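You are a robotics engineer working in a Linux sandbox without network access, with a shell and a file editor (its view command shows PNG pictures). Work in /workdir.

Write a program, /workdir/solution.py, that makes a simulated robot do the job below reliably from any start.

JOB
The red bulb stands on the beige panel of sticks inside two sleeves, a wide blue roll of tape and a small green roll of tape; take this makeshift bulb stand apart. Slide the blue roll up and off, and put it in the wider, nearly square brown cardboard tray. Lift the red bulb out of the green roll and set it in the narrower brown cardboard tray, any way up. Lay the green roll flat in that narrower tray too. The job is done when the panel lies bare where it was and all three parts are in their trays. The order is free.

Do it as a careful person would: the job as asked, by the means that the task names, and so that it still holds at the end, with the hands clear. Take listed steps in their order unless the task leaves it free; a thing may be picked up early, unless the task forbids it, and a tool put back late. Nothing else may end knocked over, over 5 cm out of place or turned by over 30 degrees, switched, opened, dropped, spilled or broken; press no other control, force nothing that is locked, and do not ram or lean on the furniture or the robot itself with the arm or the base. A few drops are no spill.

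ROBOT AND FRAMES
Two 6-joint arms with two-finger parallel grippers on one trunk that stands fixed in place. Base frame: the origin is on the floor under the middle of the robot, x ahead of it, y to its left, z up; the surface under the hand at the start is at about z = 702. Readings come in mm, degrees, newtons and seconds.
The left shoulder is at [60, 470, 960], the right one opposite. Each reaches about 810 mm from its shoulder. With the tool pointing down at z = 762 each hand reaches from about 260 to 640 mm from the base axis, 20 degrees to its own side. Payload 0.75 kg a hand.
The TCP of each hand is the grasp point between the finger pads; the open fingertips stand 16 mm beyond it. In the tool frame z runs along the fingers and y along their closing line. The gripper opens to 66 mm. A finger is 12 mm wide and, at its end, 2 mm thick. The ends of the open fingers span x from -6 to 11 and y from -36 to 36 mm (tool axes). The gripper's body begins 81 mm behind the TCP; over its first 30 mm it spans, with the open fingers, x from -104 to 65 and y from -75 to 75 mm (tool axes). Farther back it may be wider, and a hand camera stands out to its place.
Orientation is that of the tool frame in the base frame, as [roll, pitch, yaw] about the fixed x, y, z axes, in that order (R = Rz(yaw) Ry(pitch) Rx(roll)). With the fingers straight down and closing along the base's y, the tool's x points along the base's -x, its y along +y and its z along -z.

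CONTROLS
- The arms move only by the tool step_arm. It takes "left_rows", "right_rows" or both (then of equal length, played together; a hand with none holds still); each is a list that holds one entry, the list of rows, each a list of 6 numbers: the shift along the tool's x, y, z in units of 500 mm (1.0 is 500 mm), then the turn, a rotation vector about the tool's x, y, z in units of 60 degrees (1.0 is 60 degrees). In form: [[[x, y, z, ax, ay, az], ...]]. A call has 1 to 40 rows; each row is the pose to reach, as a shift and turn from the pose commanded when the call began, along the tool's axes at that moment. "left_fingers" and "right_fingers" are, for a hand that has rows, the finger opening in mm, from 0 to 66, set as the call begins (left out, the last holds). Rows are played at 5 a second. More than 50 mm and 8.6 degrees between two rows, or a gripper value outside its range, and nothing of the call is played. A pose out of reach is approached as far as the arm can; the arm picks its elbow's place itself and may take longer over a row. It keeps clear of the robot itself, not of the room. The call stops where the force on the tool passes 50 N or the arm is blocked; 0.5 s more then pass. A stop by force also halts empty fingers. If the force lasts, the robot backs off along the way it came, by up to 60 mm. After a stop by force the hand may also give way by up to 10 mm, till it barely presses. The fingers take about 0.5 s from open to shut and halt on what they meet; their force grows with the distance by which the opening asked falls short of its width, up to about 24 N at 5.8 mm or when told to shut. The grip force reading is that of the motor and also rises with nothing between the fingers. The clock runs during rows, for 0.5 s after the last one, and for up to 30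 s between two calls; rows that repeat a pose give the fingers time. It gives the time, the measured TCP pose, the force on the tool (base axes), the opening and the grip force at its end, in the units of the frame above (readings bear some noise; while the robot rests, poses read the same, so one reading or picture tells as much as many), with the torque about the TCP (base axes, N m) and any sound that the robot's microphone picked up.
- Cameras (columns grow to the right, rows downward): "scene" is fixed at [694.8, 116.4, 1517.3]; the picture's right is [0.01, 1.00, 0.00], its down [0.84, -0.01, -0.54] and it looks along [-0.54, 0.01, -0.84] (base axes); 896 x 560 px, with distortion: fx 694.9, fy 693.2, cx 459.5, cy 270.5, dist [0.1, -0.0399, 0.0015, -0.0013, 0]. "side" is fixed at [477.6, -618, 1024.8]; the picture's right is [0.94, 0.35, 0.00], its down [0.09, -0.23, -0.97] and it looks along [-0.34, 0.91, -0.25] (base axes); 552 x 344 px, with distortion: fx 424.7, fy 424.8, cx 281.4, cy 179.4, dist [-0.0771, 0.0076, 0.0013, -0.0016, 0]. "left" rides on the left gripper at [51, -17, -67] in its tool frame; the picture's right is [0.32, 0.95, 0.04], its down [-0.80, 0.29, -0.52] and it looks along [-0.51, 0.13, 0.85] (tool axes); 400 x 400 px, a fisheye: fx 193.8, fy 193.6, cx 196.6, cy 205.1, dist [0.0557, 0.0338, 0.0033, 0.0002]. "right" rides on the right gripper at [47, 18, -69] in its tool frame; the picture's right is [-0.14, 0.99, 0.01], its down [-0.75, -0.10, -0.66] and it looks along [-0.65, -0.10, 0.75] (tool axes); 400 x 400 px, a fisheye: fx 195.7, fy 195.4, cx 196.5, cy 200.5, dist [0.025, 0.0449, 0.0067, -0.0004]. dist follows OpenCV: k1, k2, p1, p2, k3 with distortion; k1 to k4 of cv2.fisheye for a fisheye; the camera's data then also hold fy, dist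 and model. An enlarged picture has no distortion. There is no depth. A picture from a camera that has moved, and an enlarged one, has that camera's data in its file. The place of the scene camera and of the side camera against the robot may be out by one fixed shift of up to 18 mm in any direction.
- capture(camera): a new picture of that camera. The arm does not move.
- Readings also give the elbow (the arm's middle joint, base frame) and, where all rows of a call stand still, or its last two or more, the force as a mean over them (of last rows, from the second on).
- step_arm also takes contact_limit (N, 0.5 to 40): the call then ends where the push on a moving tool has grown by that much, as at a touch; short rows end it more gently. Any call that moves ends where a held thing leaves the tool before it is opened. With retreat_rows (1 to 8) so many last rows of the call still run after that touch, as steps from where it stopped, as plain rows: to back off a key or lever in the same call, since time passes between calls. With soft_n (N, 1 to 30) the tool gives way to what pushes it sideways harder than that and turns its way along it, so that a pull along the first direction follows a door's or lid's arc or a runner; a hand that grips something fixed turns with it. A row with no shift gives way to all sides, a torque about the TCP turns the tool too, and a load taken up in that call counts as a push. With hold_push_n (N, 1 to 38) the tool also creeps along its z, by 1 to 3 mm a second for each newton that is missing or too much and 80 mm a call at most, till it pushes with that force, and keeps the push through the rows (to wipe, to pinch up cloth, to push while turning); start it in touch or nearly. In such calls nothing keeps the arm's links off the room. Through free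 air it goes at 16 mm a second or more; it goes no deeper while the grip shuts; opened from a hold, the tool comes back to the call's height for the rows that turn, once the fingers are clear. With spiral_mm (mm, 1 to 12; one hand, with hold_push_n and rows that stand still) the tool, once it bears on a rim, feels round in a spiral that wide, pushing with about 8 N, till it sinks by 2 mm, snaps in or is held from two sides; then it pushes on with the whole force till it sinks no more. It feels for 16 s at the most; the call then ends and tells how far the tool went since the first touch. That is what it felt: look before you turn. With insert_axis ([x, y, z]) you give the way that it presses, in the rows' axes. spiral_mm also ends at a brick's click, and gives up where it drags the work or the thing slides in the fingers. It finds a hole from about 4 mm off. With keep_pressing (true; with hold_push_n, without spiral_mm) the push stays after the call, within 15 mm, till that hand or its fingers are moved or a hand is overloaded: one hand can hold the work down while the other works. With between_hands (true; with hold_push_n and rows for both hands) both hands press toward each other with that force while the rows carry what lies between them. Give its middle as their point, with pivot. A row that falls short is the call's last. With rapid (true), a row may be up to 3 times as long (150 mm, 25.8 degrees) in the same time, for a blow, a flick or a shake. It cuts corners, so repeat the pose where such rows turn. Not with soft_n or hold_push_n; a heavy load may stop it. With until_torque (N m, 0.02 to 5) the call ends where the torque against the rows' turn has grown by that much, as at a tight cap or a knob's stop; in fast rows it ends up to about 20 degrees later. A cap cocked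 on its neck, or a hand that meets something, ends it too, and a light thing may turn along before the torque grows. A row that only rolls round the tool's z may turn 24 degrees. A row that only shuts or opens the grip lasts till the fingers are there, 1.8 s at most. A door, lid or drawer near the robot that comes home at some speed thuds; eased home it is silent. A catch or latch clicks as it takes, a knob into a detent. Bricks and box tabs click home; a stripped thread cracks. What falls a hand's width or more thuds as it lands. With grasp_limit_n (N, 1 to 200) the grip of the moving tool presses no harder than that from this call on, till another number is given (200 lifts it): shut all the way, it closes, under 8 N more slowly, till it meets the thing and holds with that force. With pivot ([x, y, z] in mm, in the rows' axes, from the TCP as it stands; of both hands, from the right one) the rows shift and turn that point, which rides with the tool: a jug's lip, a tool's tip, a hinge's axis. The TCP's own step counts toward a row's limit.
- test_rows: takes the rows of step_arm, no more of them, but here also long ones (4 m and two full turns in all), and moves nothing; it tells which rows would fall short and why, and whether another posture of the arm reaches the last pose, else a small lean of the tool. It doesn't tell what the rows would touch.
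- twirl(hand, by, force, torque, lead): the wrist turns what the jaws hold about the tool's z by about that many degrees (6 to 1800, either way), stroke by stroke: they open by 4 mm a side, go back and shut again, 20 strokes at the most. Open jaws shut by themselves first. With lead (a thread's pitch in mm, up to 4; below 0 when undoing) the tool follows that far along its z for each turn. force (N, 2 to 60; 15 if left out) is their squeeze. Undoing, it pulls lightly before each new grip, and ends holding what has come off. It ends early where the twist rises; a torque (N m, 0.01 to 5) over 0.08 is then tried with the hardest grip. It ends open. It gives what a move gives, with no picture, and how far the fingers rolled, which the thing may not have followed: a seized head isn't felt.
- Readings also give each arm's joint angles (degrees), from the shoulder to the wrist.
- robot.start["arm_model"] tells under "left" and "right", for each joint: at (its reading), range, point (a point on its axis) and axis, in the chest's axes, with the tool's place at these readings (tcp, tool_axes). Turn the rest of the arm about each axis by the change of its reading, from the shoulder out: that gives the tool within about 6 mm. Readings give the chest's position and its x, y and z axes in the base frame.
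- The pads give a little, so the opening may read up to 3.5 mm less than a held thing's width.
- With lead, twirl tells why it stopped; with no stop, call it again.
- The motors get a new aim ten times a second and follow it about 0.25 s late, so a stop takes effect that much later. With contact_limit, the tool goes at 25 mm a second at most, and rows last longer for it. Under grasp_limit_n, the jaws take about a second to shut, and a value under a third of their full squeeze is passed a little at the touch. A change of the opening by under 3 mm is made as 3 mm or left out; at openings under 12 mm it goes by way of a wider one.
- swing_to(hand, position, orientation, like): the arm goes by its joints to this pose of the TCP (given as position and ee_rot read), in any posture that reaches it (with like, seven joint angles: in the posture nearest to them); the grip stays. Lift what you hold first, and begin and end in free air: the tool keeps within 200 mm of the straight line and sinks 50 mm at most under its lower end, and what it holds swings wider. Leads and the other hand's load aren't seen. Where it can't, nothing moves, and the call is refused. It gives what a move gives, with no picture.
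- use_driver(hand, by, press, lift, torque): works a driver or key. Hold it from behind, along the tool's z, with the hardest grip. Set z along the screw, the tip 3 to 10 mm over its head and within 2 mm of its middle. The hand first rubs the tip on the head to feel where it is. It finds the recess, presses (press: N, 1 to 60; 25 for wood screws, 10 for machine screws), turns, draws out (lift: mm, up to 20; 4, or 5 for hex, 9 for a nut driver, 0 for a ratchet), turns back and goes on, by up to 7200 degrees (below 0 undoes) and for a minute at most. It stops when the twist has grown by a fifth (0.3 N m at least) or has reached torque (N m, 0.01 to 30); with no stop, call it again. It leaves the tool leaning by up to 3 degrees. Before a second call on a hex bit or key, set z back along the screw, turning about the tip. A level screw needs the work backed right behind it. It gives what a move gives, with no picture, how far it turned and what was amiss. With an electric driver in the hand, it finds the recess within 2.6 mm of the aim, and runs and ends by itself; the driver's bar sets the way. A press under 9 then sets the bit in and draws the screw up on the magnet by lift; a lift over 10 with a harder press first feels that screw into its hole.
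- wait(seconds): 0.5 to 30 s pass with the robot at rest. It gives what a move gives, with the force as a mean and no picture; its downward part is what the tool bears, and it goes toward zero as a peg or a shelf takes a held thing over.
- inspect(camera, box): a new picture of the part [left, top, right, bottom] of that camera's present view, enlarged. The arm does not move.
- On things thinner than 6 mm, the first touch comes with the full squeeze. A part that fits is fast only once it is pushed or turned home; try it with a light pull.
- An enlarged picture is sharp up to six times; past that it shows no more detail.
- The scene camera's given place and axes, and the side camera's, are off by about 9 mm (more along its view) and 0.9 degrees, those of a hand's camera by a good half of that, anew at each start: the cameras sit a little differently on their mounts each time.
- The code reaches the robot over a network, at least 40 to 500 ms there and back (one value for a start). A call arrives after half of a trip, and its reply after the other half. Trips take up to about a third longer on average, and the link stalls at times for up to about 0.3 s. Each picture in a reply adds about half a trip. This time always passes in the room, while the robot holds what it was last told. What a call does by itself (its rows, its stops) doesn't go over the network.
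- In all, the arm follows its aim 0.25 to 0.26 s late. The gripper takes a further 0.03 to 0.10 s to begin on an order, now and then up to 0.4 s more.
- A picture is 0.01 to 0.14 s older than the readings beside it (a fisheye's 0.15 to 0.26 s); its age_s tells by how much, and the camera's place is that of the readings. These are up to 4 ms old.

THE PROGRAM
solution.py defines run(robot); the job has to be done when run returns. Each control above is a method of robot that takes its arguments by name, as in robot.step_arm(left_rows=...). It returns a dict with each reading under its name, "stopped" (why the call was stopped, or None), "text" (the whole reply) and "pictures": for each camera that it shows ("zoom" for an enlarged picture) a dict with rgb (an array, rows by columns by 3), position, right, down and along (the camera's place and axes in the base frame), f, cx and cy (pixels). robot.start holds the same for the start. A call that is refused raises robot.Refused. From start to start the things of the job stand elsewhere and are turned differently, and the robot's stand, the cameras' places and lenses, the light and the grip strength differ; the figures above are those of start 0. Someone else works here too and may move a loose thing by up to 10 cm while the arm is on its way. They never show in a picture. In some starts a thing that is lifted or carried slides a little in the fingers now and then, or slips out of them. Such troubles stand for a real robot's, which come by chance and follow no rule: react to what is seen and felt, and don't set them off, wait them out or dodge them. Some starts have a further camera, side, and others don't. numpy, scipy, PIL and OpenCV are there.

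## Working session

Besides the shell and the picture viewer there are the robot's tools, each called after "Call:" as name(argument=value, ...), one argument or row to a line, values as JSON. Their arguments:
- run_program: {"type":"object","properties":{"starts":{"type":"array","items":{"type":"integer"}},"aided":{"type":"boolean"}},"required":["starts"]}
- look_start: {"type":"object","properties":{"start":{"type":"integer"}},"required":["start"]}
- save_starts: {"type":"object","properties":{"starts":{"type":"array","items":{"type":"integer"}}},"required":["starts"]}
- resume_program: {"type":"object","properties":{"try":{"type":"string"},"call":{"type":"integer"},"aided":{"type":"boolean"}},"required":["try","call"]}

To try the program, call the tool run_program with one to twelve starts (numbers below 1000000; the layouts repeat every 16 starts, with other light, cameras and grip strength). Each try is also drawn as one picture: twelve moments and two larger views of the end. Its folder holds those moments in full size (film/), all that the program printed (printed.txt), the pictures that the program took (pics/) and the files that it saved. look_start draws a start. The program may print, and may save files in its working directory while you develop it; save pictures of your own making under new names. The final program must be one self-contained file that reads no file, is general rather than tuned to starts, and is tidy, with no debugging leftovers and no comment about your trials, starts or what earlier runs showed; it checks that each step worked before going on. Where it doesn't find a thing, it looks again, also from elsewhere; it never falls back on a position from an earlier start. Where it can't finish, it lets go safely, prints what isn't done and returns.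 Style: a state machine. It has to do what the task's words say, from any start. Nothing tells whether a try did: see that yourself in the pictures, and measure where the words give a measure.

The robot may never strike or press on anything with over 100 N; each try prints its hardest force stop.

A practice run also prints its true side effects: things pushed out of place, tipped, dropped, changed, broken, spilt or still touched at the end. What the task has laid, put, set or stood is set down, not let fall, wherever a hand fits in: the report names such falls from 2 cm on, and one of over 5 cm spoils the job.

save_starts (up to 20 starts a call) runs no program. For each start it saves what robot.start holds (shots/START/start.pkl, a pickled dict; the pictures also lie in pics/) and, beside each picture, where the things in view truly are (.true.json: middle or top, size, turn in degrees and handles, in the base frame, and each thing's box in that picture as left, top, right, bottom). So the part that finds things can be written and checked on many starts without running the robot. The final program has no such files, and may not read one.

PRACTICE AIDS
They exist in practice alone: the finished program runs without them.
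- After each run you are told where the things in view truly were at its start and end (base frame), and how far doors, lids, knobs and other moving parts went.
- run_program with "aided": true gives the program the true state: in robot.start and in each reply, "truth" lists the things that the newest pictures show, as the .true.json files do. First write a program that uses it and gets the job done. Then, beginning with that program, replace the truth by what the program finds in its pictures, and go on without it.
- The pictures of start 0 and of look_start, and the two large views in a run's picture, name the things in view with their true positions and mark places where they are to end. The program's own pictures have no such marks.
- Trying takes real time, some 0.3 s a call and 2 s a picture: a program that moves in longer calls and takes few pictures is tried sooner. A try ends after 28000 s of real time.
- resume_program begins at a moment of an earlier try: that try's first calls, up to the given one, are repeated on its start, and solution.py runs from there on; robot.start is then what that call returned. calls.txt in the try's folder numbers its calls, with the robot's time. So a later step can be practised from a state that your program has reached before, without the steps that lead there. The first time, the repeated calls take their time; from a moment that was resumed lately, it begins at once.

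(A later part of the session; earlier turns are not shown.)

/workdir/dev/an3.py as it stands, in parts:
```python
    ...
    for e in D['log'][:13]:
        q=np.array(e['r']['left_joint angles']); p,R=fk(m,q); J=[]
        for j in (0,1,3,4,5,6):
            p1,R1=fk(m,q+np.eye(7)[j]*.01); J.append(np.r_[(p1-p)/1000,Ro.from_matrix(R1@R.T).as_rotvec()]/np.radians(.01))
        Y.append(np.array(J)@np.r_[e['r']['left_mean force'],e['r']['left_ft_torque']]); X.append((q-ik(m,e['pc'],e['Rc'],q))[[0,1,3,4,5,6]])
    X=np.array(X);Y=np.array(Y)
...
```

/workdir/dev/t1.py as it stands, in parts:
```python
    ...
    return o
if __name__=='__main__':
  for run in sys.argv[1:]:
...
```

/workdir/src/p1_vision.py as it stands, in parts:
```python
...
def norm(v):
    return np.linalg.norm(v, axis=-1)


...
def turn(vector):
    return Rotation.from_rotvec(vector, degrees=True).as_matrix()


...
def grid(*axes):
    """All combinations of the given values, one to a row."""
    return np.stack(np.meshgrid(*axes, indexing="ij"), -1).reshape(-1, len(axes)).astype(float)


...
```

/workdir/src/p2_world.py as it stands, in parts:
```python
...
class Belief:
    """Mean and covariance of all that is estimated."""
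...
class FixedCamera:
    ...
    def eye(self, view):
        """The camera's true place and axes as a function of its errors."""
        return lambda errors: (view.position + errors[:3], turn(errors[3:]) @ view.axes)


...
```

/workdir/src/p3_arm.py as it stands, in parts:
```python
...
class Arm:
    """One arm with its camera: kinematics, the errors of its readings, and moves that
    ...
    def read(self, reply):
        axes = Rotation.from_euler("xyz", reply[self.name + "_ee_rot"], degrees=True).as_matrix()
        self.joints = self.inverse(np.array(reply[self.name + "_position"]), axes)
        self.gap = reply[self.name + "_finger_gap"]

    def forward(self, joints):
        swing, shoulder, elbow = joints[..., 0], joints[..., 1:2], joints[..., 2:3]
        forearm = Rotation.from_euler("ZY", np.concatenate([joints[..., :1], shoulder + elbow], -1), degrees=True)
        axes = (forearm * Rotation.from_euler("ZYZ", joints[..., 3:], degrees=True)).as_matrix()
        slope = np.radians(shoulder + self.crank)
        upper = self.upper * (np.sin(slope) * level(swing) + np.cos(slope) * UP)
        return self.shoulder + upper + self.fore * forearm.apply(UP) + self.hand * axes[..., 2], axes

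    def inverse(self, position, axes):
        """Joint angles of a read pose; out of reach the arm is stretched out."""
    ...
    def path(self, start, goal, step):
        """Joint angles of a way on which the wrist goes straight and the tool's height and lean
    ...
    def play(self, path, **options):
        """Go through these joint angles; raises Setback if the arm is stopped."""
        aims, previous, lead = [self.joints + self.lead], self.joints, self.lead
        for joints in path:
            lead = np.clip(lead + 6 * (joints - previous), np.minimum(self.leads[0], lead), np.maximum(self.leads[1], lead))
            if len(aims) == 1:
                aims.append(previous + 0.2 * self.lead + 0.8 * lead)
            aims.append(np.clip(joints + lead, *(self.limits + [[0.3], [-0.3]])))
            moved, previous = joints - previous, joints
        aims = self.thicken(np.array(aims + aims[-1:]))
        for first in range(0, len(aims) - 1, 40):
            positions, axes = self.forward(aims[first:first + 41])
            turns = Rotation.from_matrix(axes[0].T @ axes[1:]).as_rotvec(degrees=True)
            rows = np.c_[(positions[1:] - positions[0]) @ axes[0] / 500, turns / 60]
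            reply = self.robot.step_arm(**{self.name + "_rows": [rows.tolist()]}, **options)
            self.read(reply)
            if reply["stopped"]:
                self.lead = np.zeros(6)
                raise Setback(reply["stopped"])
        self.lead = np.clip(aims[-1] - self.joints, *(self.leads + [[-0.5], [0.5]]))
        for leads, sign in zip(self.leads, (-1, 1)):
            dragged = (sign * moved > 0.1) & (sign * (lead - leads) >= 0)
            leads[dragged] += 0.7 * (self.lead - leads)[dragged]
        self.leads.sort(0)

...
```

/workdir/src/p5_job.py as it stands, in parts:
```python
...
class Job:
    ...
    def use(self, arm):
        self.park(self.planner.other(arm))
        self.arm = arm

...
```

Call:
run_program(
  starts=[1,2,3,5,6,7],
  aided=true,
)

```text
start 1: the program ran to its end; ended at 228 s after 126 calls; force stops 0; side effects: none; picture: runs/008_start1/film.png
truly, at the start (base frame, mm): masking tape middle [398.0, 100.0, 744.0], turned 57.0 degrees; stick tray middle [464.0, -84.0, 735.0], turned -86.0 degrees; red night bulb middle [394.0, 106.0, 766.0], turned 166.0 degrees; bulb tray top [292.0, -146.0, 732.0], turned -100.0 degrees; insulating tape middle [394.0, 106.0, 741.0], turned 166.0 degrees; bulb tray middle [292.0, -146.0, 739.0], turned -100.0 degrees; popsicle stick middle [523.0, -239.0, 729.0], turned 11.0 degrees; stick panel middle [394.0, 106.0, 730.0], turned -86.0 degrees; popsicle stick middle [557.0, -99.0, 729.0], turned -103.0 degrees; hot glue stick middle [574.0, -352.0, 737.0], turned -87.0 degrees; popsicle stick middle [626.0, -251.0, 729.0], turned 11.0 degrees; hot glue stick middle [591.0, -353.0, 737.0], turned -85.0 degrees; refill tray middle [600.0, -352.0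, 736.0], turned -86.0 degrees; hot glue stick middle [608.0, -354.0, 737.0], turned -87.0 degrees; popsicle stick middle [644.0, -118.0, 729.0], turned -135.0 degrees; hot glue stick middle [624.0, -349.0, 737.0], turned -85.0 degrees
truly, at the end (base frame, mm): masking tape middle [466.0, -77.0, 744.0], turned 48.0 degrees; stick tray middle [464.0, -84.0, 735.0], turned -86.0 degrees; red night bulb middle [281.0, -177.0, 751.0], turned 106.0 degrees; bulb tray top [290.0, -144.0, 732.0], turned -100.0 degrees; insulating tape middle [287.0, -106.0, 741.0], turned -107.0 degrees; popsicle stick middle [474.0, 478.0, 729.0], turned -45.0 degrees; popsicle stick middle [519.0, 425.0, 729.0], turned -21.0 degrees; popsicle stick middle [522.0, 399.0, 729.0], turned -32.0 degrees; wooden peg middle [541.0, -517.0, 734.0], turned -74.0 degrees; beige peg jaw middle [548.0, -512.0, 734.0], turned to -0.0 degrees (shut 0.0, open 19.0); popsicle stick middle [538.0, 520.0, 729.0], turned 15.0 degrees; hot glue stick middle [574.0, -352.0, 737.0], turned -87.0 degrees; wooden peg middle [585.0, -522.0, 734.0], turned -94.0 degrees; hot glue stick middle [591.0, -353.0, 737.0], turned -85.0 degrees; popsicle stick middle [594.0, 496.0, 729.0], turned 44.0 degrees; paint pot lid middle [600.0, 601.0, 778.0], turned -50.0 degrees
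truly, parts that move: beige peg jaw turns from 0 (shut) to 19 (open) degrees: -0 at the start, -0 to -0 on the way, -0 at the end; brown peg jaw turns from 0 (shut) to 19 (open) degrees: -0 at the start, -0 to -0 on the way, -0 at the end
Done: the panel is bare and all three parts lie in their trays.

start 2: the program ran to its end; ended at 235 s after 135 calls; force stops 0; side effects: none; picture: runs/008_start2/film.png
truly, at the start (base frame, mm): masking tape middle [524.0, 166.0, 819.0], turned 122.0 degrees; stick tray middle [579.0, -46.0, 811.0], turned -92.0 degrees; red night bulb middle [524.0, 166.0, 843.0], turned 137.0 degrees; bulb tray top [401.0, -38.0, 806.0], turned 117.0 degrees; insulating tape middle [524.0, 166.0, 815.0], turned 55.0 degrees; bulb tray middle [401.0, -38.0, 814.0], turned 117.0 degrees; stick panel middle [524.0, 166.0, 804.0], turned -92.0 degrees
truly, at the end (base frame, mm): masking tape middle [581.0, -30.0, 821.0], turned 38.0 degrees; stick tray middle [580.0, -46.0, 811.0], turned -92.0 degrees; red night bulb middle [421.0, -82.0, 826.0], turned 79.0 degrees; bulb tray top [402.0, -40.0, 806.0], turned 117.0 degrees; insulating tape middle [389.0, -1.0, 816.0], turned 155.0 degrees; wooden peg middle [617.0, -521.0, 807.0], turned -80.0 degrees; beige peg jaw middle [625.0, -517.0, 807.0], turned to -0.0 degrees (shut 0.0, open 19.0); stick panel middle [533.0, 161.0, 804.0], turned -90.0 degrees; popsicle stick middle [662.0, 407.0, 803.0], turned -32.0 degrees; hot glue stick middle [670.0, -346.0, 812.0], turned -93.0 degrees; wooden peg middle [664.0, -532.0, 807.0], turned -100.0 degrees; brown peg jaw middle [673.0, -530.0, 807.0], turned to -0.0 degrees (shut 0.0, open 19.0); popsicle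 stick middle [670.0, 478.0, 803.0], turned 23.0 degrees; hot glue stick middle [688.0, -349.0, 812.0], turned -91.0 degrees; refill tray middle [698.0, -349.0, 810.0], turned -92.0 degrees; hot glue stick middle [706.0, -352.0, 812.0], turned -93.0 degrees
truly, parts that move: beige peg jaw turns from 0 (shut) to 19 (open) degrees: -0 at the start, -0 to -0 on the way, -0 at the end; brown peg jaw turns from 0 (shut) to 19 (open) degrees: -0 at the start, -0 to -0 on the way, -0 at the end; wire stand turns from 0 (shut) to 50 (open) degrees: 0 at the start, 0 to 0 on the way, 0 at the end
Done: the panel is bare and all three parts lie in their trays.

start 3: the program ran to its end; ended at 236 s after 140 calls; force stops 0; side effects: none; picture: runs/008_start3/film.png
truly, at the start (base frame, mm): masking tape middle [402.0, 83.0, 719.0], turned 34.0 degrees; stick tray middle [437.0, -111.0, 712.0], turned -95.0 degrees; red night bulb middle [396.0, 81.0, 740.0], turned -3.0 degrees; bulb tray top [274.0, -151.0, 708.0], turned -179.0 degrees; insulating tape middle [400.0, 78.0, 716.0], turned 113.0 degrees; stick panel middle [400.0, 78.0, 706.0], turned -95.0 degrees; popsicle stick middle [522.0, 293.0, 705.0], turned -48.0 degrees; bulb tray middle [274.0, -151.0, 714.0], turned -179.0 degrees; popsicle stick middle [478.0, -283.0, 705.0], turned 58.0 degrees; popsicle stick middle [511.0, -91.0, 705.0], turned -121.0 degrees; popsicle stick middle [575.0, 328.0, 705.0], turned -35.0 degrees; popsicle stick middle [549.0, -261.0, 705.0], turned 27.0 degrees; stick offcut middle [644.0, 229.0, 705.0], turned -91.0 degrees; hot glue stick middle [501.0, -379.0, 713.0], turned -96.0 degrees; popsicle stick middle [578.0, -124.0, 705.0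], turned -146.0 degrees; hot glue stick middle [516.0, -382.0, 713.0], turned -94.0 degrees
truly, at the end (base frame, mm): masking tape middle [438.0, -96.0, 720.0], turned 78.0 degrees; stick tray middle [437.0, -111.0, 711.0], turned -95.0 degrees; red night bulb middle [316.0, -153.0, 726.0], turned 31.0 degrees; bulb tray top [274.0, -151.0, 708.0], turned -179.0 degrees; insulating tape middle [245.0, -149.0, 716.0], turned -147.0 degrees; wooden peg middle [445.0, -529.0, 709.0], turned -83.0 degrees; beige peg jaw middle [452.0, -526.0, 709.0], turned to -0.0 degrees (shut 0.0, open 19.0); hot glue stick middle [501.0, -379.0, 713.0], turned -96.0 degrees; hot glue stick middle [516.0, -382.0, 713.0], turned -94.0 degrees; wooden peg middle [485.0, -541.0, 709.0], turned -103.0 degrees; hot glue stick middle [532.0, -386.0, 713.0], turned -96.0 degrees; refill tray middle [524.0, -383.0, 711.0], turned -95.0 degrees; brown peg jaw middle [493.0, -541.0, 709.0], turned to -0.0 degrees (shut 0.0, open 19.0); popsicle stick middle [522.0, 438.0, 705.0], turned -33.0 degrees; hot glue stick middle [547.0, -384.0, 713.0], turned -94.0 degrees; popsicle stick middle [478.0, -283.0, 705.0], turned 58.0 degrees
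truly, parts that move: beige peg jaw turns from 0 (shut) to 19 (open) degrees: -0 at the start, -0 to -0 on the way, -0 at the end; brown peg jaw turns from 0 (shut) to 19 (open) degrees: -0 at the start, -0 to -0 on the way, -0 at the end; glue gun switch turns from -10 (shut) to 10 (open) degrees: 10 at the start, 10 to 10 on the way, 10 at the end
Done: the panel is bare and all three parts lie in their trays.

start 5: the program ran to its end; ended at 230 s after 127 calls; force stops 0; side effects: none; picture: runs/008_start5/film.png
truly, at the start (base frame, mm): masking tape middle [425.0, 162.0, 733.0], turned 52.0 degrees; stick tray middle [486.0, -27.0, 724.0], turned -89.0 degrees; red night bulb middle [425.0, 162.0, 754.0], turned -168.0 degrees; bulb tray top [295.0, -78.0, 721.0], turned -83.0 degrees; insulating tape middle [425.0, 162.0, 729.0], turned -134.0 degrees; stick panel middle [425.0, 162.0, 719.0], turned -89.0 degrees; bulb tray middle [295.0, -78.0, 728.0], turned -83.0 degrees; popsicle stick middle [536.0, -184.0, 718.0], turned 65.0 degrees; popsicle stick middle [601.0, 388.0, 718.0], turned -57.0 degrees; popsicle stick middle [608.0, -17.0, 718.0], turned -164.0 degrees; hot glue stick middle [582.0, -294.0, 726.0], turned -90.0 degrees; popsicle stick middle [630.0, -56.0, 718.0], turned 162.0 degrees; popsicle stick middle [636.0, -172.0, 718.0], turned 3.0 degrees; hot glue stick middle [598.0, -295.0, 726.0], turned -88.0 degrees; stick offcut middle [646.0, 402.0, 719.0], turned -72.0 degrees; refill tray middle [607.0, -295.0, 725.0], turned -89.0 degrees
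truly, at the end (base frame, mm): masking tape middle [485.0, -17.0, 733.0], turned 16.0 degrees; stick tray middle [486.0, -27.0, 724.0], turned -89.0 degrees; red night bulb middle [300.0, -120.0, 740.0], turned 86.0 degrees; bulb tray top [295.0, -79.0, 721.0], turned -83.0 degrees; insulating tape middle [281.0, -55.0, 730.0], turned -134.0 degrees; wooden peg middle [542.0, -454.0, 722.0], turned -77.0 degrees; popsicle stick middle [520.0, 538.0, 718.0], turned -42.0 degrees; beige peg jaw middle [550.0, -450.0, 722.0], turned to -0.0 degrees (shut 0.0, open 19.0); wooden peg middle [585.0, -461.0, 722.0], turned -97.0 degrees; brown peg jaw middle [593.0, -460.0, 722.0], turned to -0.0 degrees (shut 0.0, open 19.0); popsicle stick middle [601.0, 388.0, 718.0], turned -57.0 degrees; stick panel middle [426.0, 162.0, 719.0], turned -89.0 degrees; hot glue stick middle [582.0, -294.0, 726.0], turned -90.0 degrees; popsicle stick middle [613.0, 480.0, 718.0], turned 37.0 degrees; hot glue stick middle [598.0, -295.0, 726.0], turned -88.0 degrees; refill tray middle [607.0, -295.0, 725.0], turned -89.0 degrees
truly, parts that move: beige peg jaw turns from 0 (shut) to 19 (open) degrees: -0 at the start, -0 to -0 on the way, -0 at the end; brown peg jaw turns from 0 (shut) to 19 (open) degrees: -0 at the start, -0 to -0 on the way, -0 at the end; wire stand turns from 0 (shut) to 50 (open) degrees: 0 at the start, 0 to 0 on the way, 0 at the end
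Done: the panel is bare and all three parts lie in their trays.

start 6: the program ran to its end; ended at 260 s after 151 calls; force stops 0; side effects: none; picture: runs/008_start6/film.png
truly, at the start (base frame, mm): masking tape middle [423.0, 130.0, 742.0], turned -94.0 degrees; stick tray middle [492.0, -59.0, 734.0], turned -87.0 degrees; red night bulb middle [423.0, 130.0, 764.0], turned 124.0 degrees; bulb tray top [315.0, -74.0, 731.0], turned 72.0 degrees; insulating tape middle [423.0, 130.0, 740.0], turned 158.0 degrees; stick panel middle [423.0, 130.0, 729.0], turned -87.0 degrees; bulb tray middle [315.0, -74.0, 737.0], turned 72.0 degrees; popsicle stick middle [543.0, -196.0, 728.0], turned 1.0 degrees; popsicle stick middle [556.0, -222.0, 728.0], turned -13.0 degrees; popsicle stick middle [600.0, -104.0, 728.0], turned 163.0 degrees; popsicle stick middle [588.0, 357.0, 728.0], turned 2.0 degrees; popsicle stick middle [562.0, 390.0, 728.0], turned -21.0 degrees; hot glue stick middle [599.0, -326.0, 736.0], turned -88.0 degrees; stick offcut middle [637.0, 327.0, 728.0], turned -1.0 degrees
truly, at the end (base frame, mm): masking tape middle [494.0, -46.0, 744.0], turned -57.0 degrees; stick tray middle [492.0, -60.0, 734.0], turned -87.0 degrees; red night bulb middle [299.0, -116.0, 749.0], turned 37.0 degrees; bulb tray top [316.0, -79.0, 731.0], turned 72.0 degrees; insulating tape middle [325.0, -55.0, 740.0], turned -169.0 degrees; popsicle stick middle [502.0, 456.0, 728.0], turned 45.0 degrees; wooden peg middle [564.0, -490.0, 732.0], turned -75.0 degrees; popsicle stick middle [562.0, 390.0, 728.0], turned -21.0 degrees; beige peg jaw middle [572.0, -485.0, 732.0], turned to -0.0 degrees (shut 0.0, open 19.0); popsicle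 stick middle [550.0, 534.0, 728.0], turned 24.0 degrees; popsicle stick middle [511.0, 611.0, 728.0], turned 2.0 degrees; popsicle stick middle [588.0, 357.0, 728.0], turned 2.0 degrees; wooden peg middle [608.0, -496.0, 732.0], turned -95.0 degrees; hot glue stick middle [599.0, -326.0, 736.0], turned -88.0 degrees; brown peg jaw middle [617.0, -494.0, 732.0], turned to -0.0 degrees (shut 0.0, open 19.0); hot glue stick middle [616.0, -327.0, 736.0], turned -86.0 degrees
truly, parts that move: wire stand turns from 0 (shut) to 50 (open) degrees: 0 at the start, 0 to 0 on the way, 0 at the end; glue gun switch turns from -10 (shut) to 10 (open) degrees: 10 at the start, 10 to 10 on the way, 10 at the end; beige peg jaw turns from 0 (shut) to 19 (open) degrees: -0 at the start, -0 to -0 on the way, -0 at the end; brown peg jaw turns from 0 (shut) to 19 (open) degrees: -0 at the start, -0 to -0 on the way, -0 at the end
Setback: no room for a finger between the rolls | Done: the panel is bare and all three parts lie in their trays.

start 7: the program ran to its end; ended at 228 s after 121 calls; force stops 0; side effects: none; picture: runs/008_start7/film.png
truly, at the start (base frame, mm): masking tape middle [472.0, 148.0, 810.0], turned -174.0 degrees; stick tray middle [539.0, -70.0, 800.0], turned -90.0 degrees; red night bulb middle [477.0, 139.0, 834.0], turned -163.0 degrees; bulb tray top [355.0, -113.0, 797.0], turned 101.0 degrees; insulating tape middle [477.0, 139.0, 806.0], turned 16.0 degrees; bulb tray middle [355.0, -113.0, 804.0], turned 101.0 degrees; stick panel middle [477.0, 139.0, 795.0], turned -90.0 degrees; popsicle stick middle [648.0, -227.0, 794.0], turned -24.0 degrees; popsicle stick middle [673.0, -16.0, 794.0], turned 178.0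 degrees; popsicle stick middle [677.0, -272.0, 794.0], turned -1.0 degrees; popsicle stick middle [695.0, -58.0, 794.0], turned 156.0 degrees; hot glue stick middle [637.0, -366.0, 803.0], turned -91.0 degrees
truly, at the end (base frame, mm): masking tape middle [540.0, -57.0, 810.0], turned 121.0 degrees; stick tray middle [539.0, -70.0, 800.0], turned -90.0 degrees; red night bulb middle [372.0, -151.0, 817.0], turned 8.0 degrees; bulb tray top [355.0, -112.0, 797.0], turned 101.0 degrees; insulating tape middle [353.0, -73.0, 806.0], turned 91.0 degrees; wooden peg middle [589.0, -541.0, 798.0], turned -78.0 degrees; beige peg jaw middle [597.0, -537.0, 798.0], turned to -0.0 degrees (shut 0.0, open 19.0); hot glue stick middle [637.0, -366.0, 803.0], turned -91.0 degrees; popsicle stick middle [655.0, 400.0, 794.0], turned 31.0 degrees; stick panel middle [477.0, 140.0, 795.0], turned -90.0 degrees; bulb tray middle [355.0, -112.0, 804.0], turned 101.0 degrees; wooden peg middle [636.0, -551.0, 798.0], turned -98.0 degrees; hot glue stick middle [655.0, -368.0, 803.0], turned -89.0 degrees; brown peg jaw middle [644.0, -549.0, 798.0], turned to -0.0 degrees (shut 0.0, open 19.0); refill tray middle [664.0, -368.0, 801.0], turned -90.0 degrees; hot glue stick middle [673.0, -371.0, 803.0], turned -91.0 degrees
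truly, parts that move: beige peg jaw turns from 0 (shut) to 19 (open) degrees: -0 at the start, -0 to -0 on the way, -0 at the end; brown peg jaw turns from 0 (shut) to 19 (open) degrees: -0 at the start, -0 to -0 on the way, -0 at the end; wire stand turns from 0 (shut) to 50 (open) degrees: 0 at the start, 0 to 0 on the way, 0 at the end
Done: the panel is bare and all three parts lie in their trays.
```

```bash
cd /workdir && cat > dev/ev.py <<'E'
import pickle,sys,numpy as np,glob
N={'red night bulb':'bulb','masking tape':'blue','insulating tape':'green','stick tray':'wide','bulb tray':'narrow','stick panel':'panel'}
verbose='-v' in sys.argv
for d in [x for a in sys.argv[1:] if a!='-v' for x in sorted(glob.glob('runs/%s*'%a if '_' not in a else 'runs/'+a),key=lambda s:int(s.split('start')[1]))]:
    s,rec=pickle.load(open(d+'/rec.pkl','rb')); first={};last={}; ev=[]
    states=[(int(l.split()[3]),l.split()[1]) for l in open(d+'/log.txt') if l.startswith('#')]
    for i,(k,kw,r) in enumerate([('s',0,s)]+rec):
        for t in r.get('truth',[]):
            if 'centre' not in t or t['name'] not in N: continue
            n=N[t['name']]; first.setdefault(n,t)
            if n in last:
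                m=np.array(t['centre'])-last[n]['centre']
                if np.linalg.norm(m)>(1.5 if verbose else 3.5) and (verbose or n in('wide','narrow','panel')): ev.append('%d:%s:%s%s'%(i,[b for a,b in states if a<i][-1],n,m.astype(int)))
            last[n]=t
    o=[]
    if len(last)<6: print(d,'no truth'); continue
    for p,t in(('blue','wide'),('green','narrow'),('bulb','narrow')):
        P,T=last[p],last[t]; a=np.radians(T['yaw']); dd=np.array(P['centre'])-T['centre']
        o.append('%s(%d,%d) z%d t%d'%(p,dd[0]*np.cos(a)+dd[1]*np.sin(a),-dd[0]*np.sin(a)+dd[1]*np.cos(a),P['foot_top_z'][0]-T['foot_top_z'][0],P['tilt']))
    print(d[5:],len(rec),' '.join(o),'panel',np.array(last['panel']['centre'])-first['panel']['centre'],' '.join(ev))
E
python3 dev/ev.py 008; grep -n -A22 "# make_room" runs/008_start6/log.txt | cut -c1-170 | head -70
```

```text
008_start1 126 blue(-6,2) z4 t0 green(-36,-9) z4 t0 bulb(34,-3) z-7 t76 panel [ 0. -1.  0.] 
008_start2 135 blue(-16,0) z4 t1 green(40,-6) z4 t0 bulb(-46,2) z-13 t76 panel [ 9. -5.  0.] 59:make_room:panel[ 16 -10   0] 60:make_room:panel[-5  0  0]
008_start3 140 blue(-15,0) z4 t1 green(28,-2) z4 t0 bulb(-41,2) z-7 t76 panel [0. 0. 0.] 
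008_start5 127 blue(-10,0) z4 t0 green(-25,-10) z3 t0 bulb(41,0) z-15 t76 panel [1. 0. 0.] 
008_start6 151 blue(-13,2) z4 t1 green(25,-1) z4 t0 bulb(-40,4) z-12 t77 panel [-4.  1.  0.] 
008_start7 121 blue(-13,1) z4 t0 green(38,-5) z4 t0 bulb(-41,-9) z-12 t76 panel [0. 1. 0.] 
68:# make_room call 48 cpu 7
69-    fingers [ 0 10] 0.0 0.2
70-    go 50 h 51.9 err [ 0.2 -1.3  4.8] F [4.9, -1.7, 5.9] gap 0.0
71-    go 51 h 51.9 err [-1.2  1.6 -1.5] F [-4.7, 4.5, 5.3] gap 0.0
72-  see 52 left bl 0.6 e[7.4 8.  4.2] t0/0 gr 0.6 e[7.1 8.  2.6] t0/0
73-    go 53 h 43.8 err [-0.3  0.3 -0.7] F [-10.4, 8.8, 7.3] gap 0.0
74-    go 54 h 36.1 err [1.7 0.4 0.2] F [0.9, 1.5, 4.8] gap 0.0
75-    go 55 h 29.5 err [ 0.6 -1.5  0.9] F [5.2, -2.3, 5.2] gap 0.0
76-    go 56 h 29.5 err [ 2.8 -1.7  5.5] F [13.3, -7.7, -10.6] gap 0.0
77-    go 57 h 29.5 err [ 1.3 -1.4  4.2] F [5.3, -0.7, 7.6] gap 0.0
78-    go 58 h 29.5 err [ 1.5 -1.4  4. ] F [-5.3, 3.8, 14.8] gap 0.0
79-    go 59 h 29.5 err [ 1.9 -1.6  3.5] F [1.6, 0.3, 14.2] gap 0.0
80-    go 60 h 29.5 err [-0.5 -3.7  0.8] F [-9.8, 5.3, 12.9] gap 0.0
81-    go 61 h 64.5 err [2.5 0.5 2.1] F [11.2, -9.5, -9.9] gap 0.0
82-    fingers [66.] 65.9 0.1
83-  see 63 left bl 1.0 e[7.5 7.6 4.2] t0/0 gr 1.0 e[7.5 8.2 2.4] t0/0
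84-Setback: no room for a finger between the rolls
85-# recover call 63 cpu 7
86-    fingers [66.] 65.9 0.0
87-    go 66 h 76.3 err [ 0.4  0.2 -0.4] F [1.9, -2.0, -10.7] gap 65.9
88-# search call 66 cpu 7
89-  see 67 scene bl 1.0 e[6.9 7.2 5. ] t0/0 re 0.7 e[9.1 7.4 1.2] t70/77 gr 1.0 e[6.8 8.1 3.8] t0/0 wi 1.0 e[8.9 8.5 4.4] t1/1 na 1.0 e[9.7 6.5 3.3] t1/0
90-  see 68 side bl 0.5 e[6.7 7.2 5.1] t0/0 re 0.7 e[8.8 7.4 1.8] t70/77
--
102:# make_room call 76 cpu 9
103-    fingers [ 0 10] 0.8 0.1
104-    go 78 h 51.7 err [-2.1 -0.4 -1.9] F [13.4, -10.0, -7.9] gap 0.8
105-  see 79 left bl 0.6 e[7.1 7.3 3.6] t0/0 gr 0.6 e[6.9 8.1 2.4] t0/0
106-    go 80 h 44.0 err [ -3.9   3.2 -11.2] F [4.6, -4.2, 4.9] gap 0.8
107-    go 81 h 36.3 err [-2.1  1.7 -2.2] F [-8.4, 5.0, 3.4] gap 0.8
108-    go 82 h 29.7 err [-0.4  0.9 -2.3] F [-9.6, 8.5, 7.6] gap 0.8
109-    go 83 h 29.7 err [ 0.3  1.  -1. ] F [12.8, -9.2, -8.3] gap 0.8
110-    go 84 h 29.7 err [-2.4  0.4  0.1] F [-7.3, 4.4, 0.6] gap 0.8
111-    go 85 h 64.7 err [-0.3  1.1 -0.1] F [-3.3, 0.7, -9.0] gap 0.8
112-    fingers [66.] 65.6 0.2
113-  see 87 left bl 1.0 e[7.  7.4 3.5] t0/0 gr 1.0 e[6.9 6.8 2.3] t1/0
114-# grasp call 87 cpu 9
115-    go 88 h 70.0 err [-1.7  0.5 -1.2] F [-16.2, 9.2, 3.6] gap 65.6
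116-  see 89 left bl 0.9 e[6.9 7.5 3.5] t0/0 gr 0.8 e[6.6 6.8 2.3] t1/0
117-    fingers [27.8] 27.5 0.1
118-    go 91 h 53.9 err [ 1.2 -0.6 -0.1] F [-12.4, 8.1, 5.6] gap 27.5
119-  see 92 left bl 0.9 e[6.9 7.4 3.4] t0/0 gr 0.5 e[6.6 6.8 2.2] t1/0
120-    go 93 h 45.5 err [-0.6  1.4 -3.2] F [4.8, -4.3, 4.0] gap 27.5
121-    go 94 h 37.1 err [-0.3 -0.3  0.8] F [-12.3, 8.3, 5.3] gap 27.5
122-    go 95 h 29.9 err [-1.1 -2.   0. ] F [-11.6, 7.4, 6.5] gap 27.5
123-    fingers [  0 200] 17.0 32.8
124-# lift call 96 cpu 9
```

```bash
cd /workdir && python3 dev/ev.py -v 008_start2 008_start6; sed -n '/route blue/,/# check/p' runs/008_start2/log.txt | cut -c1-170
```

```text
008_start2 135 blue(-16,0) z4 t1 green(40,-6) z4 t0 bulb(-46,2) z-13 t76 panel [ 9. -5.  0.] 30:lift:bulb[-1  2  5] 31:lift:bulb[ 0 -3 32] 33:carry:bulb[-104 -243  -23] 35:set_down:bulb[ 0 -4 -5] 36:set_down:bulb[1 3 0] 37:set_down:bulb[ 1 -1 -1] 40:set_down:bulb[  0   1 -16] 41:set_down:bulb[-1  1 -8] 42:set_down:bulb[ 1 -3 -1] 42:set_down:narrow[ 1 -2  0] 59:make_room:blue[ 16 -10   0] 59:make_room:green[ 16 -10   0] 59:make_room:panel[ 16 -10   0] 60:make_room:blue[-5  0  0] 60:make_room:green[-5  0  0] 60:make_room:panel[-5  0  0] 75:grasp:blue[-2  1  0] 76:lift:blue[-1  1  8] 76:lift:green[-2  2  0] 76:lift:panel[-2  2  0] 77:lift:blue[-2 -3 29] 79:carry:blue[  48 -183   -4] 81:set_down:blue[  2   0 -18] 82:set_down:blue[-1 -3 -1] 83:set_down:blue[ 1 -1  6] 85:set_down:blue[ -1   1 -12] 86:set_down:blue[ 1 -1 -6] 112:grasp:green[2 0 0] 112:grasp:panel[1 3 0] 113:lift:green[ 0  0 14] 114:lift:green[ 0  0 25] 116:carry:green[-157 -176   -1] 118:carry:green[12 17  4] 120:set_down:green[ 4  2 -9] 121:set_down:green[-1  1 -7] 123:set_down:green[0 1 5] 125:set_down:green[ -6  -8 -12] 126:set_down:green[  2   5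 -14] 127:set_down:green[ 0  0 -4]
008_start6 151 blue(-13,2) z4 t1 green(25,-1) z4 t0 bulb(-40,4) z-12 t77 panel [-4.  1.  0.] 29:lift:bulb[-1  0 10] 30:lift:bulb[ 1  0 27] 32:carry:bulb[-121 -242  -13] 34:set_down:bulb[  2  -4 -13] 36:set_down:bulb[ -6   1 -15] 37:set_down:bulb[ 3  1 -7] 38:set_down:bulb[-1 -2 -4] 38:set_down:narrow[ 0 -3  0] 83:make_room:blue[-3 -1  0] 83:make_room:green[-7 -2  0] 83:make_room:panel[-2 -1  0] 96:grasp:blue[ 1 -1  1] 96:grasp:green[6 1 0] 97:lift:blue[ 1  1 10] 98:lift:blue[-4  3 25] 100:carry:blue[83 33 -1] 101:carry:blue[ -12 -212    2] 103:set_down:blue[  5   4 -15] 104:set_down:blue[-4 -2  0] 105:set_down:blue[2 3 0] 108:set_down:blue[ -2  -1 -17] 109:set_down:blue[ 4 -5  5] 110:set_down:blue[ 0  3 -5] 111:release:blue[ 0 -1 -2] 130:grasp:green[ 4 -1  0] 131:lift:green[ 0 -1 17] 131:lift:panel[-2  2  0] 132:lift:green[ 0  1 23] 134:carry:green[ -99 -181   -4] 136:set_down:green[ -1   2 -12] 137:set_down:green[-2  2 -1] 138:set_down:green[ 4 -1  8] 139:set_down:green[-3 -1 -1] 141:set_down:green[ -1   4 -25] 142:set_down:green[ 2 -1  0] 143:set_down:green[ 0 -7 -4]
  route blue roll (3.94, 'left', array([60., 35.,  1.]))
# approach call 49 cpu 7
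    travel 50 [485.6 196.5 880.7] [60. 35.] err [ 4.  -0.7  5.3] q [-45.  41.  67.  31.  85.  66.]
    fingers [66.] 65.7 0.1
  see 52 left bl 0.9 e[ 8.2 13.8 -5.9] t0/0 gr 1.0 e[ 8.7 13.4 -6.6] t0/0 wi 0.5 e[14.6 16.1 -7.2] t0/1
# make_room call 52 cpu 7
    fingers [ 0 10] 0.0 0.1
    go 54 h 50.0 err [ 1.3 -0.2 -0.5] F [-24.1, 21.3, -0.5] gap 0.0
  see 55 left bl 0.7 e[ 8.3 13.8 -5.5] t0/0 gr 0.6 e[ 8.4 13.5 -6.6] t0/0
    go 56 h 42.1 err [ 2.2 -1.3  3.4] F [7.6, -9.6, 3.1] gap 0.0
    go 57 h 34.4 err [-2.1  0.9 -6.2] F [8.3, -7.3, 3.4] gap 0.0
    go 58 h 27.8 err [-1.4  1.8 -0.5] F [-18.5, 15.8, 5.1] gap 0.0
    go 59 h 27.8 err [-0.   0.5 -0.7] F [-24.9, 23.7, 3.4] gap 0.0
    go 60 h 27.8 err [-0.3 -2.9 -0.4] F [24.8, -23.9, -2.0] gap 0.0
    go 61 h 62.8 err [-1.5 -0.9 -5.7] F [-4.6, 3.6, -8.2] gap 0.0
    fingers [66.] 65.9 0.0
  see 63 left bl 1.0 e[ 8.3 15.  -5.2] t0/0 gr 1.0 e[ 9.  15.  -6.4] t0/0 wi 0.4 e[14.4 16.4 -6.6] t0/1
# grasp call 63 cpu 8
    go 64 h 75.4 err [-2.2 -1.4 -7.3] F [19.1, -18.4, -3.2] gap 65.9
    go 65 h 75.4 err [-1.6 -1.4  0.4] F [10.7, -12.3, -4.2] gap 65.9
  see 66 left bl 0.9 e[ 8.1 15.1 -4.8] t0/0 gr 0.8 e[ 9.2 14.9 -5.9] t1/0 wi 0.4 e[14.3 16.6 -6.2] t0/1
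    fingers [29.3] 28.9 0.0
    go 68 h 59.4 err [-0.5  2.4 -5.4] F [4.2, -5.9, 5.2] gap 28.9
    go 69 h 59.4 err [-1.9 -0.4 -3.7] F [2.8, -3.6, -6.6] gap 28.9
    go 70 h 59.4 err [ 0.5 -0.1  0.1] F [-3.8, 4.1, -8.3] gap 28.9
  see 71 left bl 0.9 e[ 8.1 15.3 -4.9] t0/0 gr 0.7 e[ 9.3 14.8 -6. ] t1/0
    go 72 h 50.4 err [-0.2  2.1 -1.4] F [4.7, -5.2, 5.9] gap 28.9
    go 73 h 41.5 err [-0.1  1.6 -0.4] F [-0.6, 1.5, 4.1] gap 28.9
    go 74 h 33.8 err [ 0.2 -0.5 -0.4] F [2.4, -3.5, 4.7] gap 28.9
    fingers [  0 200] 18.9 32.7
# lift call 75 cpu 8
    go 76 h 45.3 err [-1.1  1.  -2.7] F [-2.2, 1.8, -9.7] gap 18.9
    go 77 h 71.3 err [-2.  -0.7 -0.7] F [-1.8, 3.1, -9.8] gap 19.0
  see 78 left gr 0.5 e[ 9.2 13.8 -6. ] t1/0
  held 0.8 e[ 9.1 15.  -3.8] t0/0 grip [-8.6 48.7 29.5] -> [-10.   48.4  28.2] tilt 0
# carry call 78 cpu 8
    travel 79 [605.9  33.6 868.8] [-24.  35.] err [-2.1  1.  -4.1] q [-42.  61.  32.   9.  56. 158.]
  target False [605.9  33.6 828.8] [-24.  35.]
# set_down call 79 cpu 8
  see 80 left wi 0.4 e[14.1 16.4 -6. ] t0/1
  held 0.9 e[12.8 16.4 -4.7] t2/2 grip [-10.   48.4  28.2] -> [-10.3  48.4  27.7] tilt 2
    go 81 h 52.2 err [-0.   1.4 -3.4] F [7.6, -6.0, 5.2] gap 18.9
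    go 82 h 52.2 err [-1.9 -0.5 -5.3] F [22.2, -18.9, -1.3] gap 18.9
    go 83 h 52.2 err [-0.5 -1.   0.9] F [7.2, -7.7, -7.4] gap 18.9
  see 84 left gr 0.3 e[ 9.4 13.9 -5.5] t1/0 wi 0.5 e[14.3 16.3 -5.3] t1/1
  held 0.9 e[13.  15.8 -4.2] t0/1 grip [-10.3  48.4  27.7] -> [-10.2  48.3  28.1] tilt 0
    go 85 h 42.8 err [-0.5  0.5 -1.2] F [28.4, -25.4, -3.6] gap 18.9
    go 86 h 36.2 err [-0.2 -0.6 -0.4] F [-27.7, 24.1, 0.4] gap 18.9
    go 87 h 30.7 err [ 0.4 -0.   4.1] F [-5.0, 4.2, 6.2] gap 18.9
# release call 87 cpu 9
    fingers [29.9] 29.8 0.1
    go 89 h 41.2 err [ 2.7 -2.   8. ] F [4.7, -2.8, -7.4] gap 29.8
    go 90 h 84.2 err [-2.7 -2.4  1.4] F [-4.9, 2.8, -8.7] gap 29.8
# check call 90 cpu 9
```

```bash
cd /workdir && cat > dev/fr.py <<'E'
import pickle,sys,glob,types
exec(open('src/p1_vision.py').read()); exec(open('src/p2_world.py').read()); exec(open('src/p3_arm.py').read())
np.set_printoptions(precision=2,suppress=True,linewidth=200)
def load(d,h='left'):
    s,rec=pickle.load(open(d+'/rec.pkl','rb')); a=Arm(types.SimpleNamespace(start=s),h,Belief())
    P,A=a.forward(a.joints); out=[]; q0=a.joints.copy(); t0=0
    for i,(k,kw,r) in enumerate(rec):
        if k!='step_arm' or h+'_rows' not in kw: continue
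        rows=np.array(kw[h+'_rows'][0]); Ps=P+rows[:,:3]*500@A.T; As=A@turn(rows[:,3:]*60)
        aims=np.vstack([a.inverse(P,A),a.inverse(Ps,As)]); P,A=Ps[-1],As[-1]; a.read(r)
        out.append(dict(i=i+1,aims=aims,q0=q0,q=a.joints.copy(),qr=np.delete(r[h+'_joint angles'],2),F=np.array(r[h+'_force']),T=np.array(r[h+'_ft_torque']),gap=a.gap,t=r['time_s'],dt=r['time_s']-t0)); q0=a.joints.copy(); t0=r['time_s']
    return a,out
if __name__=='__main__':
    import matplotlib; matplotlib.use('Agg'); import matplotlib.pyplot as plt
    ds=sorted(glob.glob('runs/00[78]*')); fig,ax=plt.subplots(len(ds),3,figsize=(18,14))
    for r,d in enumerate(ds):
        a,o=load(d)
        for j in range(3):
            l=np.array([e['aims'][-1,j]-e['q'][j] for e in o]); m=np.array([e['q'][j]-e['q0'][j] for e in o]); n=np.array([e['i'] for e in o])
            ax[r,j].scatter(n,l,c=np.where(abs(m)<.03,'k',np.where(m>0,'r','b')),s=np.clip(abs(m)*20,3,60)); ax[r,j].grid()
    plt.tight_layout(); plt.savefig('pics/fr.png',dpi=80)
E
python3 dev/fr.py
```

```text
Traceback (most recent call last):
  File "/workdir/dev/fr.py", line 14, in <module>
    import matplotlib; matplotlib.use('Agg'); import matplotlib.pyplot as plt
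    ^^^^^^^^^^^^^^^^^
ModuleNotFoundError: No module named 'matplotlib'
```

```bash
cd /workdir && python3 - <<'E'
s=open('dev/fr.py').read(); s=s[:s.index("if __name__")]+'''
def plot(x,y,col,size,xr,yr,W=420,H=170,title=''):
    im=np.full((H,W,3),255,np.uint8); X=lambda v:int((v-xr[0])/(xr[1]-xr[0])*W); Y=lambda v:int(H-(v-yr[0])/(yr[1]-yr[0])*H)
    for g in np.arange(-3,3.1,.5): cv2.line(im,(0,Y(g)),(W,Y(g)),(120,)*3 if g==0 else (220,)*3)
    for a,b,c,s in zip(x,y,col,size): cv2.circle(im,(X(a),Y(b)),int(s),c,-1)
    cv2.putText(im,title,(2,12),0,.4,(0,0,0)); cv2.rectangle(im,(0,0),(W-1,H-1),(0,0,0)); return im
if __name__=='__main__':
    rows=[]
    for d in sorted(glob.glob('runs/%s*'%sys.argv[1]))[:7]:
        a,o=load(d); ims=[]
        for j in range(3):
            l=np.array([e['aims'][-1,j]-e['q'][j] for e in o]); m=np.array([e['q'][j]-e['q0'][j] for e in o]); n=np.array([e['i'] for e in o])
            ims.append(plot(n,l,[(0,0,0) if abs(v)<.03 else (0,0,255) if v>0 else (255,0,0) for v in m],np.clip(1+abs(m)*2,1,4),(0,160),[(-.6,.6),(-2.5,1.5),(-1.2,1.2)][j],H=140,title=d[5:]))
        rows.append(np.hstack(ims))
    cv2.imwrite('pics/fr.png',np.vstack(rows))
'''
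open('dev/fr.py','w').write(s)
E
python3 dev/fr.py '00[78]'
```

```text
(no output)
```

View /workdir/pics/fr.png

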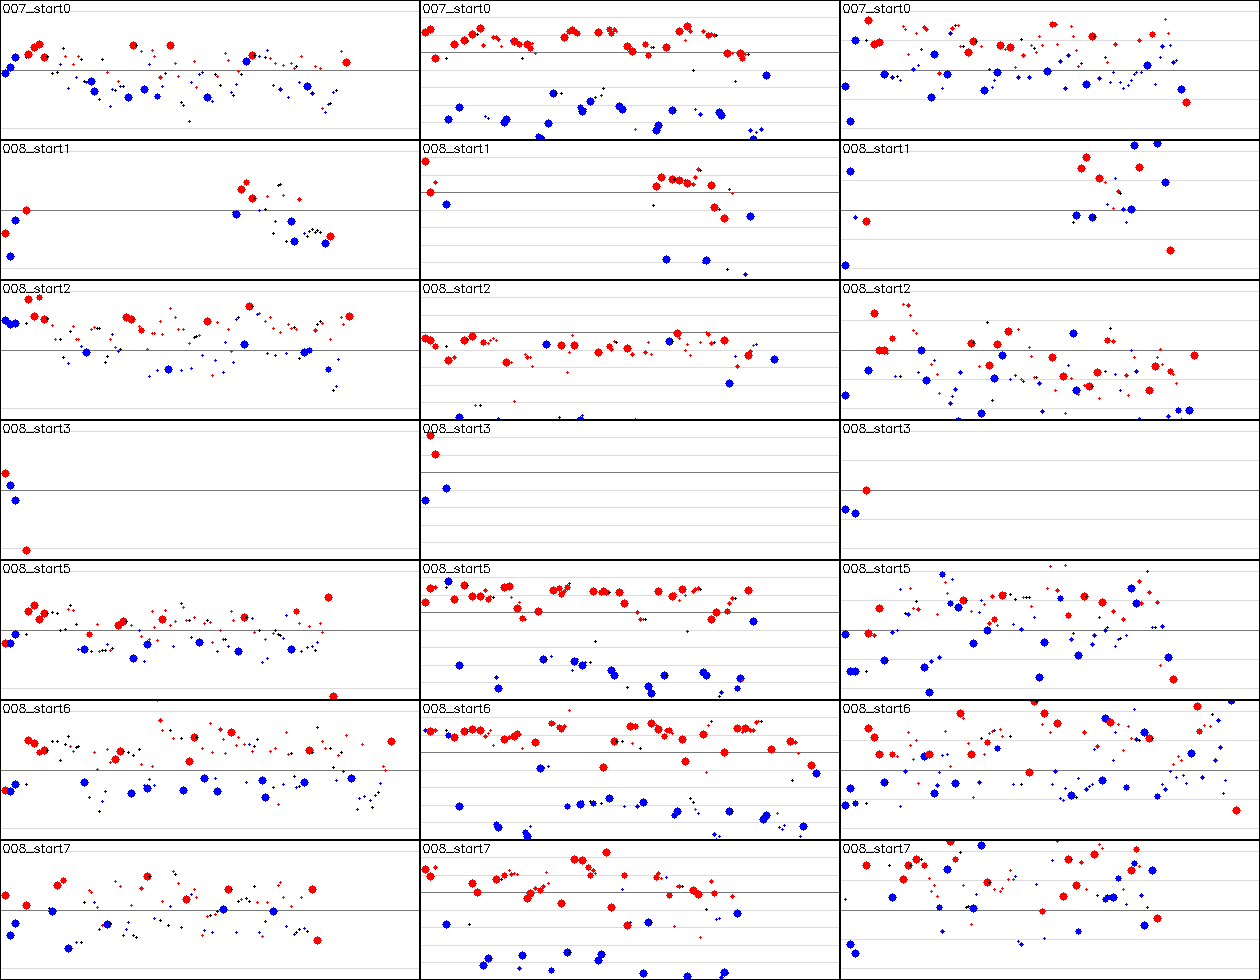

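```bash
cd /workdir && cat > dev/fr2.py <<'E'
import sys; sys.path.insert(0,'dev')
from fr import *
def jac(a,q):
    p,A=a.forward(q); J=[]
    for j in range(6):
        p2,A2=a.forward(q+1e-3*np.eye(6)[j]); J.append(np.r_[(p2-p)/1000,Rotation.from_matrix(A2@A.T).as_rotvec()]/np.radians(1e-3))
    return np.array(J)
def prep(d,h):
    a,o=load(d,h)
    if len(o)<30: return None
    q=np.array([e['q'] for e in o]); tau=np.array([jac(a,e['q'])@np.r_[e['F'],e['T']] for e in o]); P,A=a.forward(np.array([e['aims'][-1] for e in o])); P0,A0=a.forward(o[0]['aims'][0])
    def leads(x): E=turn(x[3:6]); return a.inverse(P0+(P-P0)@E.T+x[:3],E@A)-q
    def res(x):
        l=leads(x); k=(l*tau).sum(0)/(tau*tau).sum(0); return ((l-k*tau)*[2,1,1,1,1,1]).ravel()
    f=least_squares(res,np.zeros(6)); l=leads(f.x); k=(l*tau).sum(0)/(tau*tau).sum(0)
    E=turn(f.x[3:6])
    for e in o: p,r=a.forward(e['aims']); e['aims']=a.inverse(P0+(p-P0)@E.T+f.x[:3],E@r)
    return a,o,q,tau,l,k,f,Rotation.from_matrix(E@A0).as_euler('xyz',degrees=True)
if __name__=='__main__':
  rows=[]
  for d in sorted(glob.glob('runs/%s*'%sys.argv[1])):
    for h in('left','right'):
        r=prep(d,h)
        if not r: continue
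        a,o,q,tau,l,k,f,eu=r
        print(d[5:],h,'E',f.x,'eul',eu,'lead0',o[0]['aims'][0]-o[0]['q0'],'\n   k',k,'res',(l-k*tau).std(0))
        m=q-np.array([e['q0'] for e in o]); n=[e['i'] for e in o]
        rows.append(np.hstack([plot(n,l[:,j],[(0,0,0) if abs(v)<.03 else (0,0,255) if v>0 else (255,0,0) for v in m[:,j]],np.clip(1+abs(m[:,j])*2,1,4),(0,160),[(-.6,.6),(-3,1.5),(-1.2,1.2)][j],H=140,title=d[5:]) for j in range(3)]))
  cv2.imwrite('pics/fr.png',np.vstack(rows[:7]))
E
python3 dev/fr2.py '00[78]'
```

```text
007_start0 left E [ 0.57 -0.95 -0.15  0.3  -0.21  0.03] eul [179.5   -0.39 179.94] lead0 [-0.3   0.14 -0.14  0.36 -0.06 -0.35] 
   k [-0.07 -0.33 -0.08 -0.06 -0.02 -1.66] res [0.14 0.93 0.27 0.3  0.27 0.29]
008_start1 left E [ 0.99 -0.82  0.83 -0.33 -0.22  0.21] eul [ 179.73   -0.28 -179.9 ] lead0 [ 0.06 -0.04 -0.11 -0.04 -0.25 -0.15] 
   k [-0.09 -0.2  -0.07 -0.14 -0.02 -3.63] res [0.14 0.9  0.39 0.26 0.26 0.29]
008_start1 right E [ 1.06  0.87 -0.23  0.01 -0.14 -0.07] eul [-179.51   -0.36 -179.97] lead0 [ 0.03  0.19 -0.23 -0.09 -0.08  0.12] 
   k [-0.04 -0.29 -0.07 -0.59 -0.03  0.33] res [0.17 0.97 0.34 0.35 0.33 0.38]
008_start2 left E [ 1.46 -1.84  6.28  1.7   0.3  -0.07] eul [179.7   -1.7  179.98] lead0 [-1.1  -0.78 -0.25  1.34 -0.01 -1.05] 
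   k [-0.02 -0.2  -0.07  0.03  0.   -1.55] res [0.16 1.04 0.4  0.28 0.33 0.22]
008_start3 right E [ 1.1   0.35 -0.43 -0.09 -0.24  0.01] eul [-179.31   -0.46 -179.89] lead0 [ 0.04  0.13 -0.1  -0.23 -0.15  0.05] 
   k [-0.03 -0.14 -0.06 -0.27 -0.04 -1.  ] res [0.16 1.09 0.32 0.32 0.31 0.33]
008_start5 left E [ 0.91 -0.61 -0.31 -0.09 -0.1  -0.03] eul [179.69  -0.4  179.97] lead0 [ 0.02  0.13 -0.12 -0.   -0.14  0.05] 
   k [-0.06 -0.26 -0.09  0.07 -0.01  0.02] res [0.13 1.07 0.38 0.33 0.35 0.29]
008_start6 left E [ 0.44 -1.03  0.9  -0.25 -0.12 -0.02] eul [179.55  -0.38 179.97] lead0 [-0.01  0.   -0.18 -0.06 -0.09  0.02] 
   k [-0.07 -0.22 -0.07 -0.02 -0.03 -0.35] res [0.19 0.98 0.36 0.38 0.31 0.37]
008_start7 left E [ 1.25 -0.95 -1.27  0.04  0.19 -0.03] eul [179.36  -0.59 179.97] lead0 [ 0.11  0.39 -0.28 -0.13  0.04  0.13] 
   k [-0.05 -0.19 -0.07  0.04  0.    0.01] res [0.17 1.05 0.61 0.37 0.39 0.28]
```

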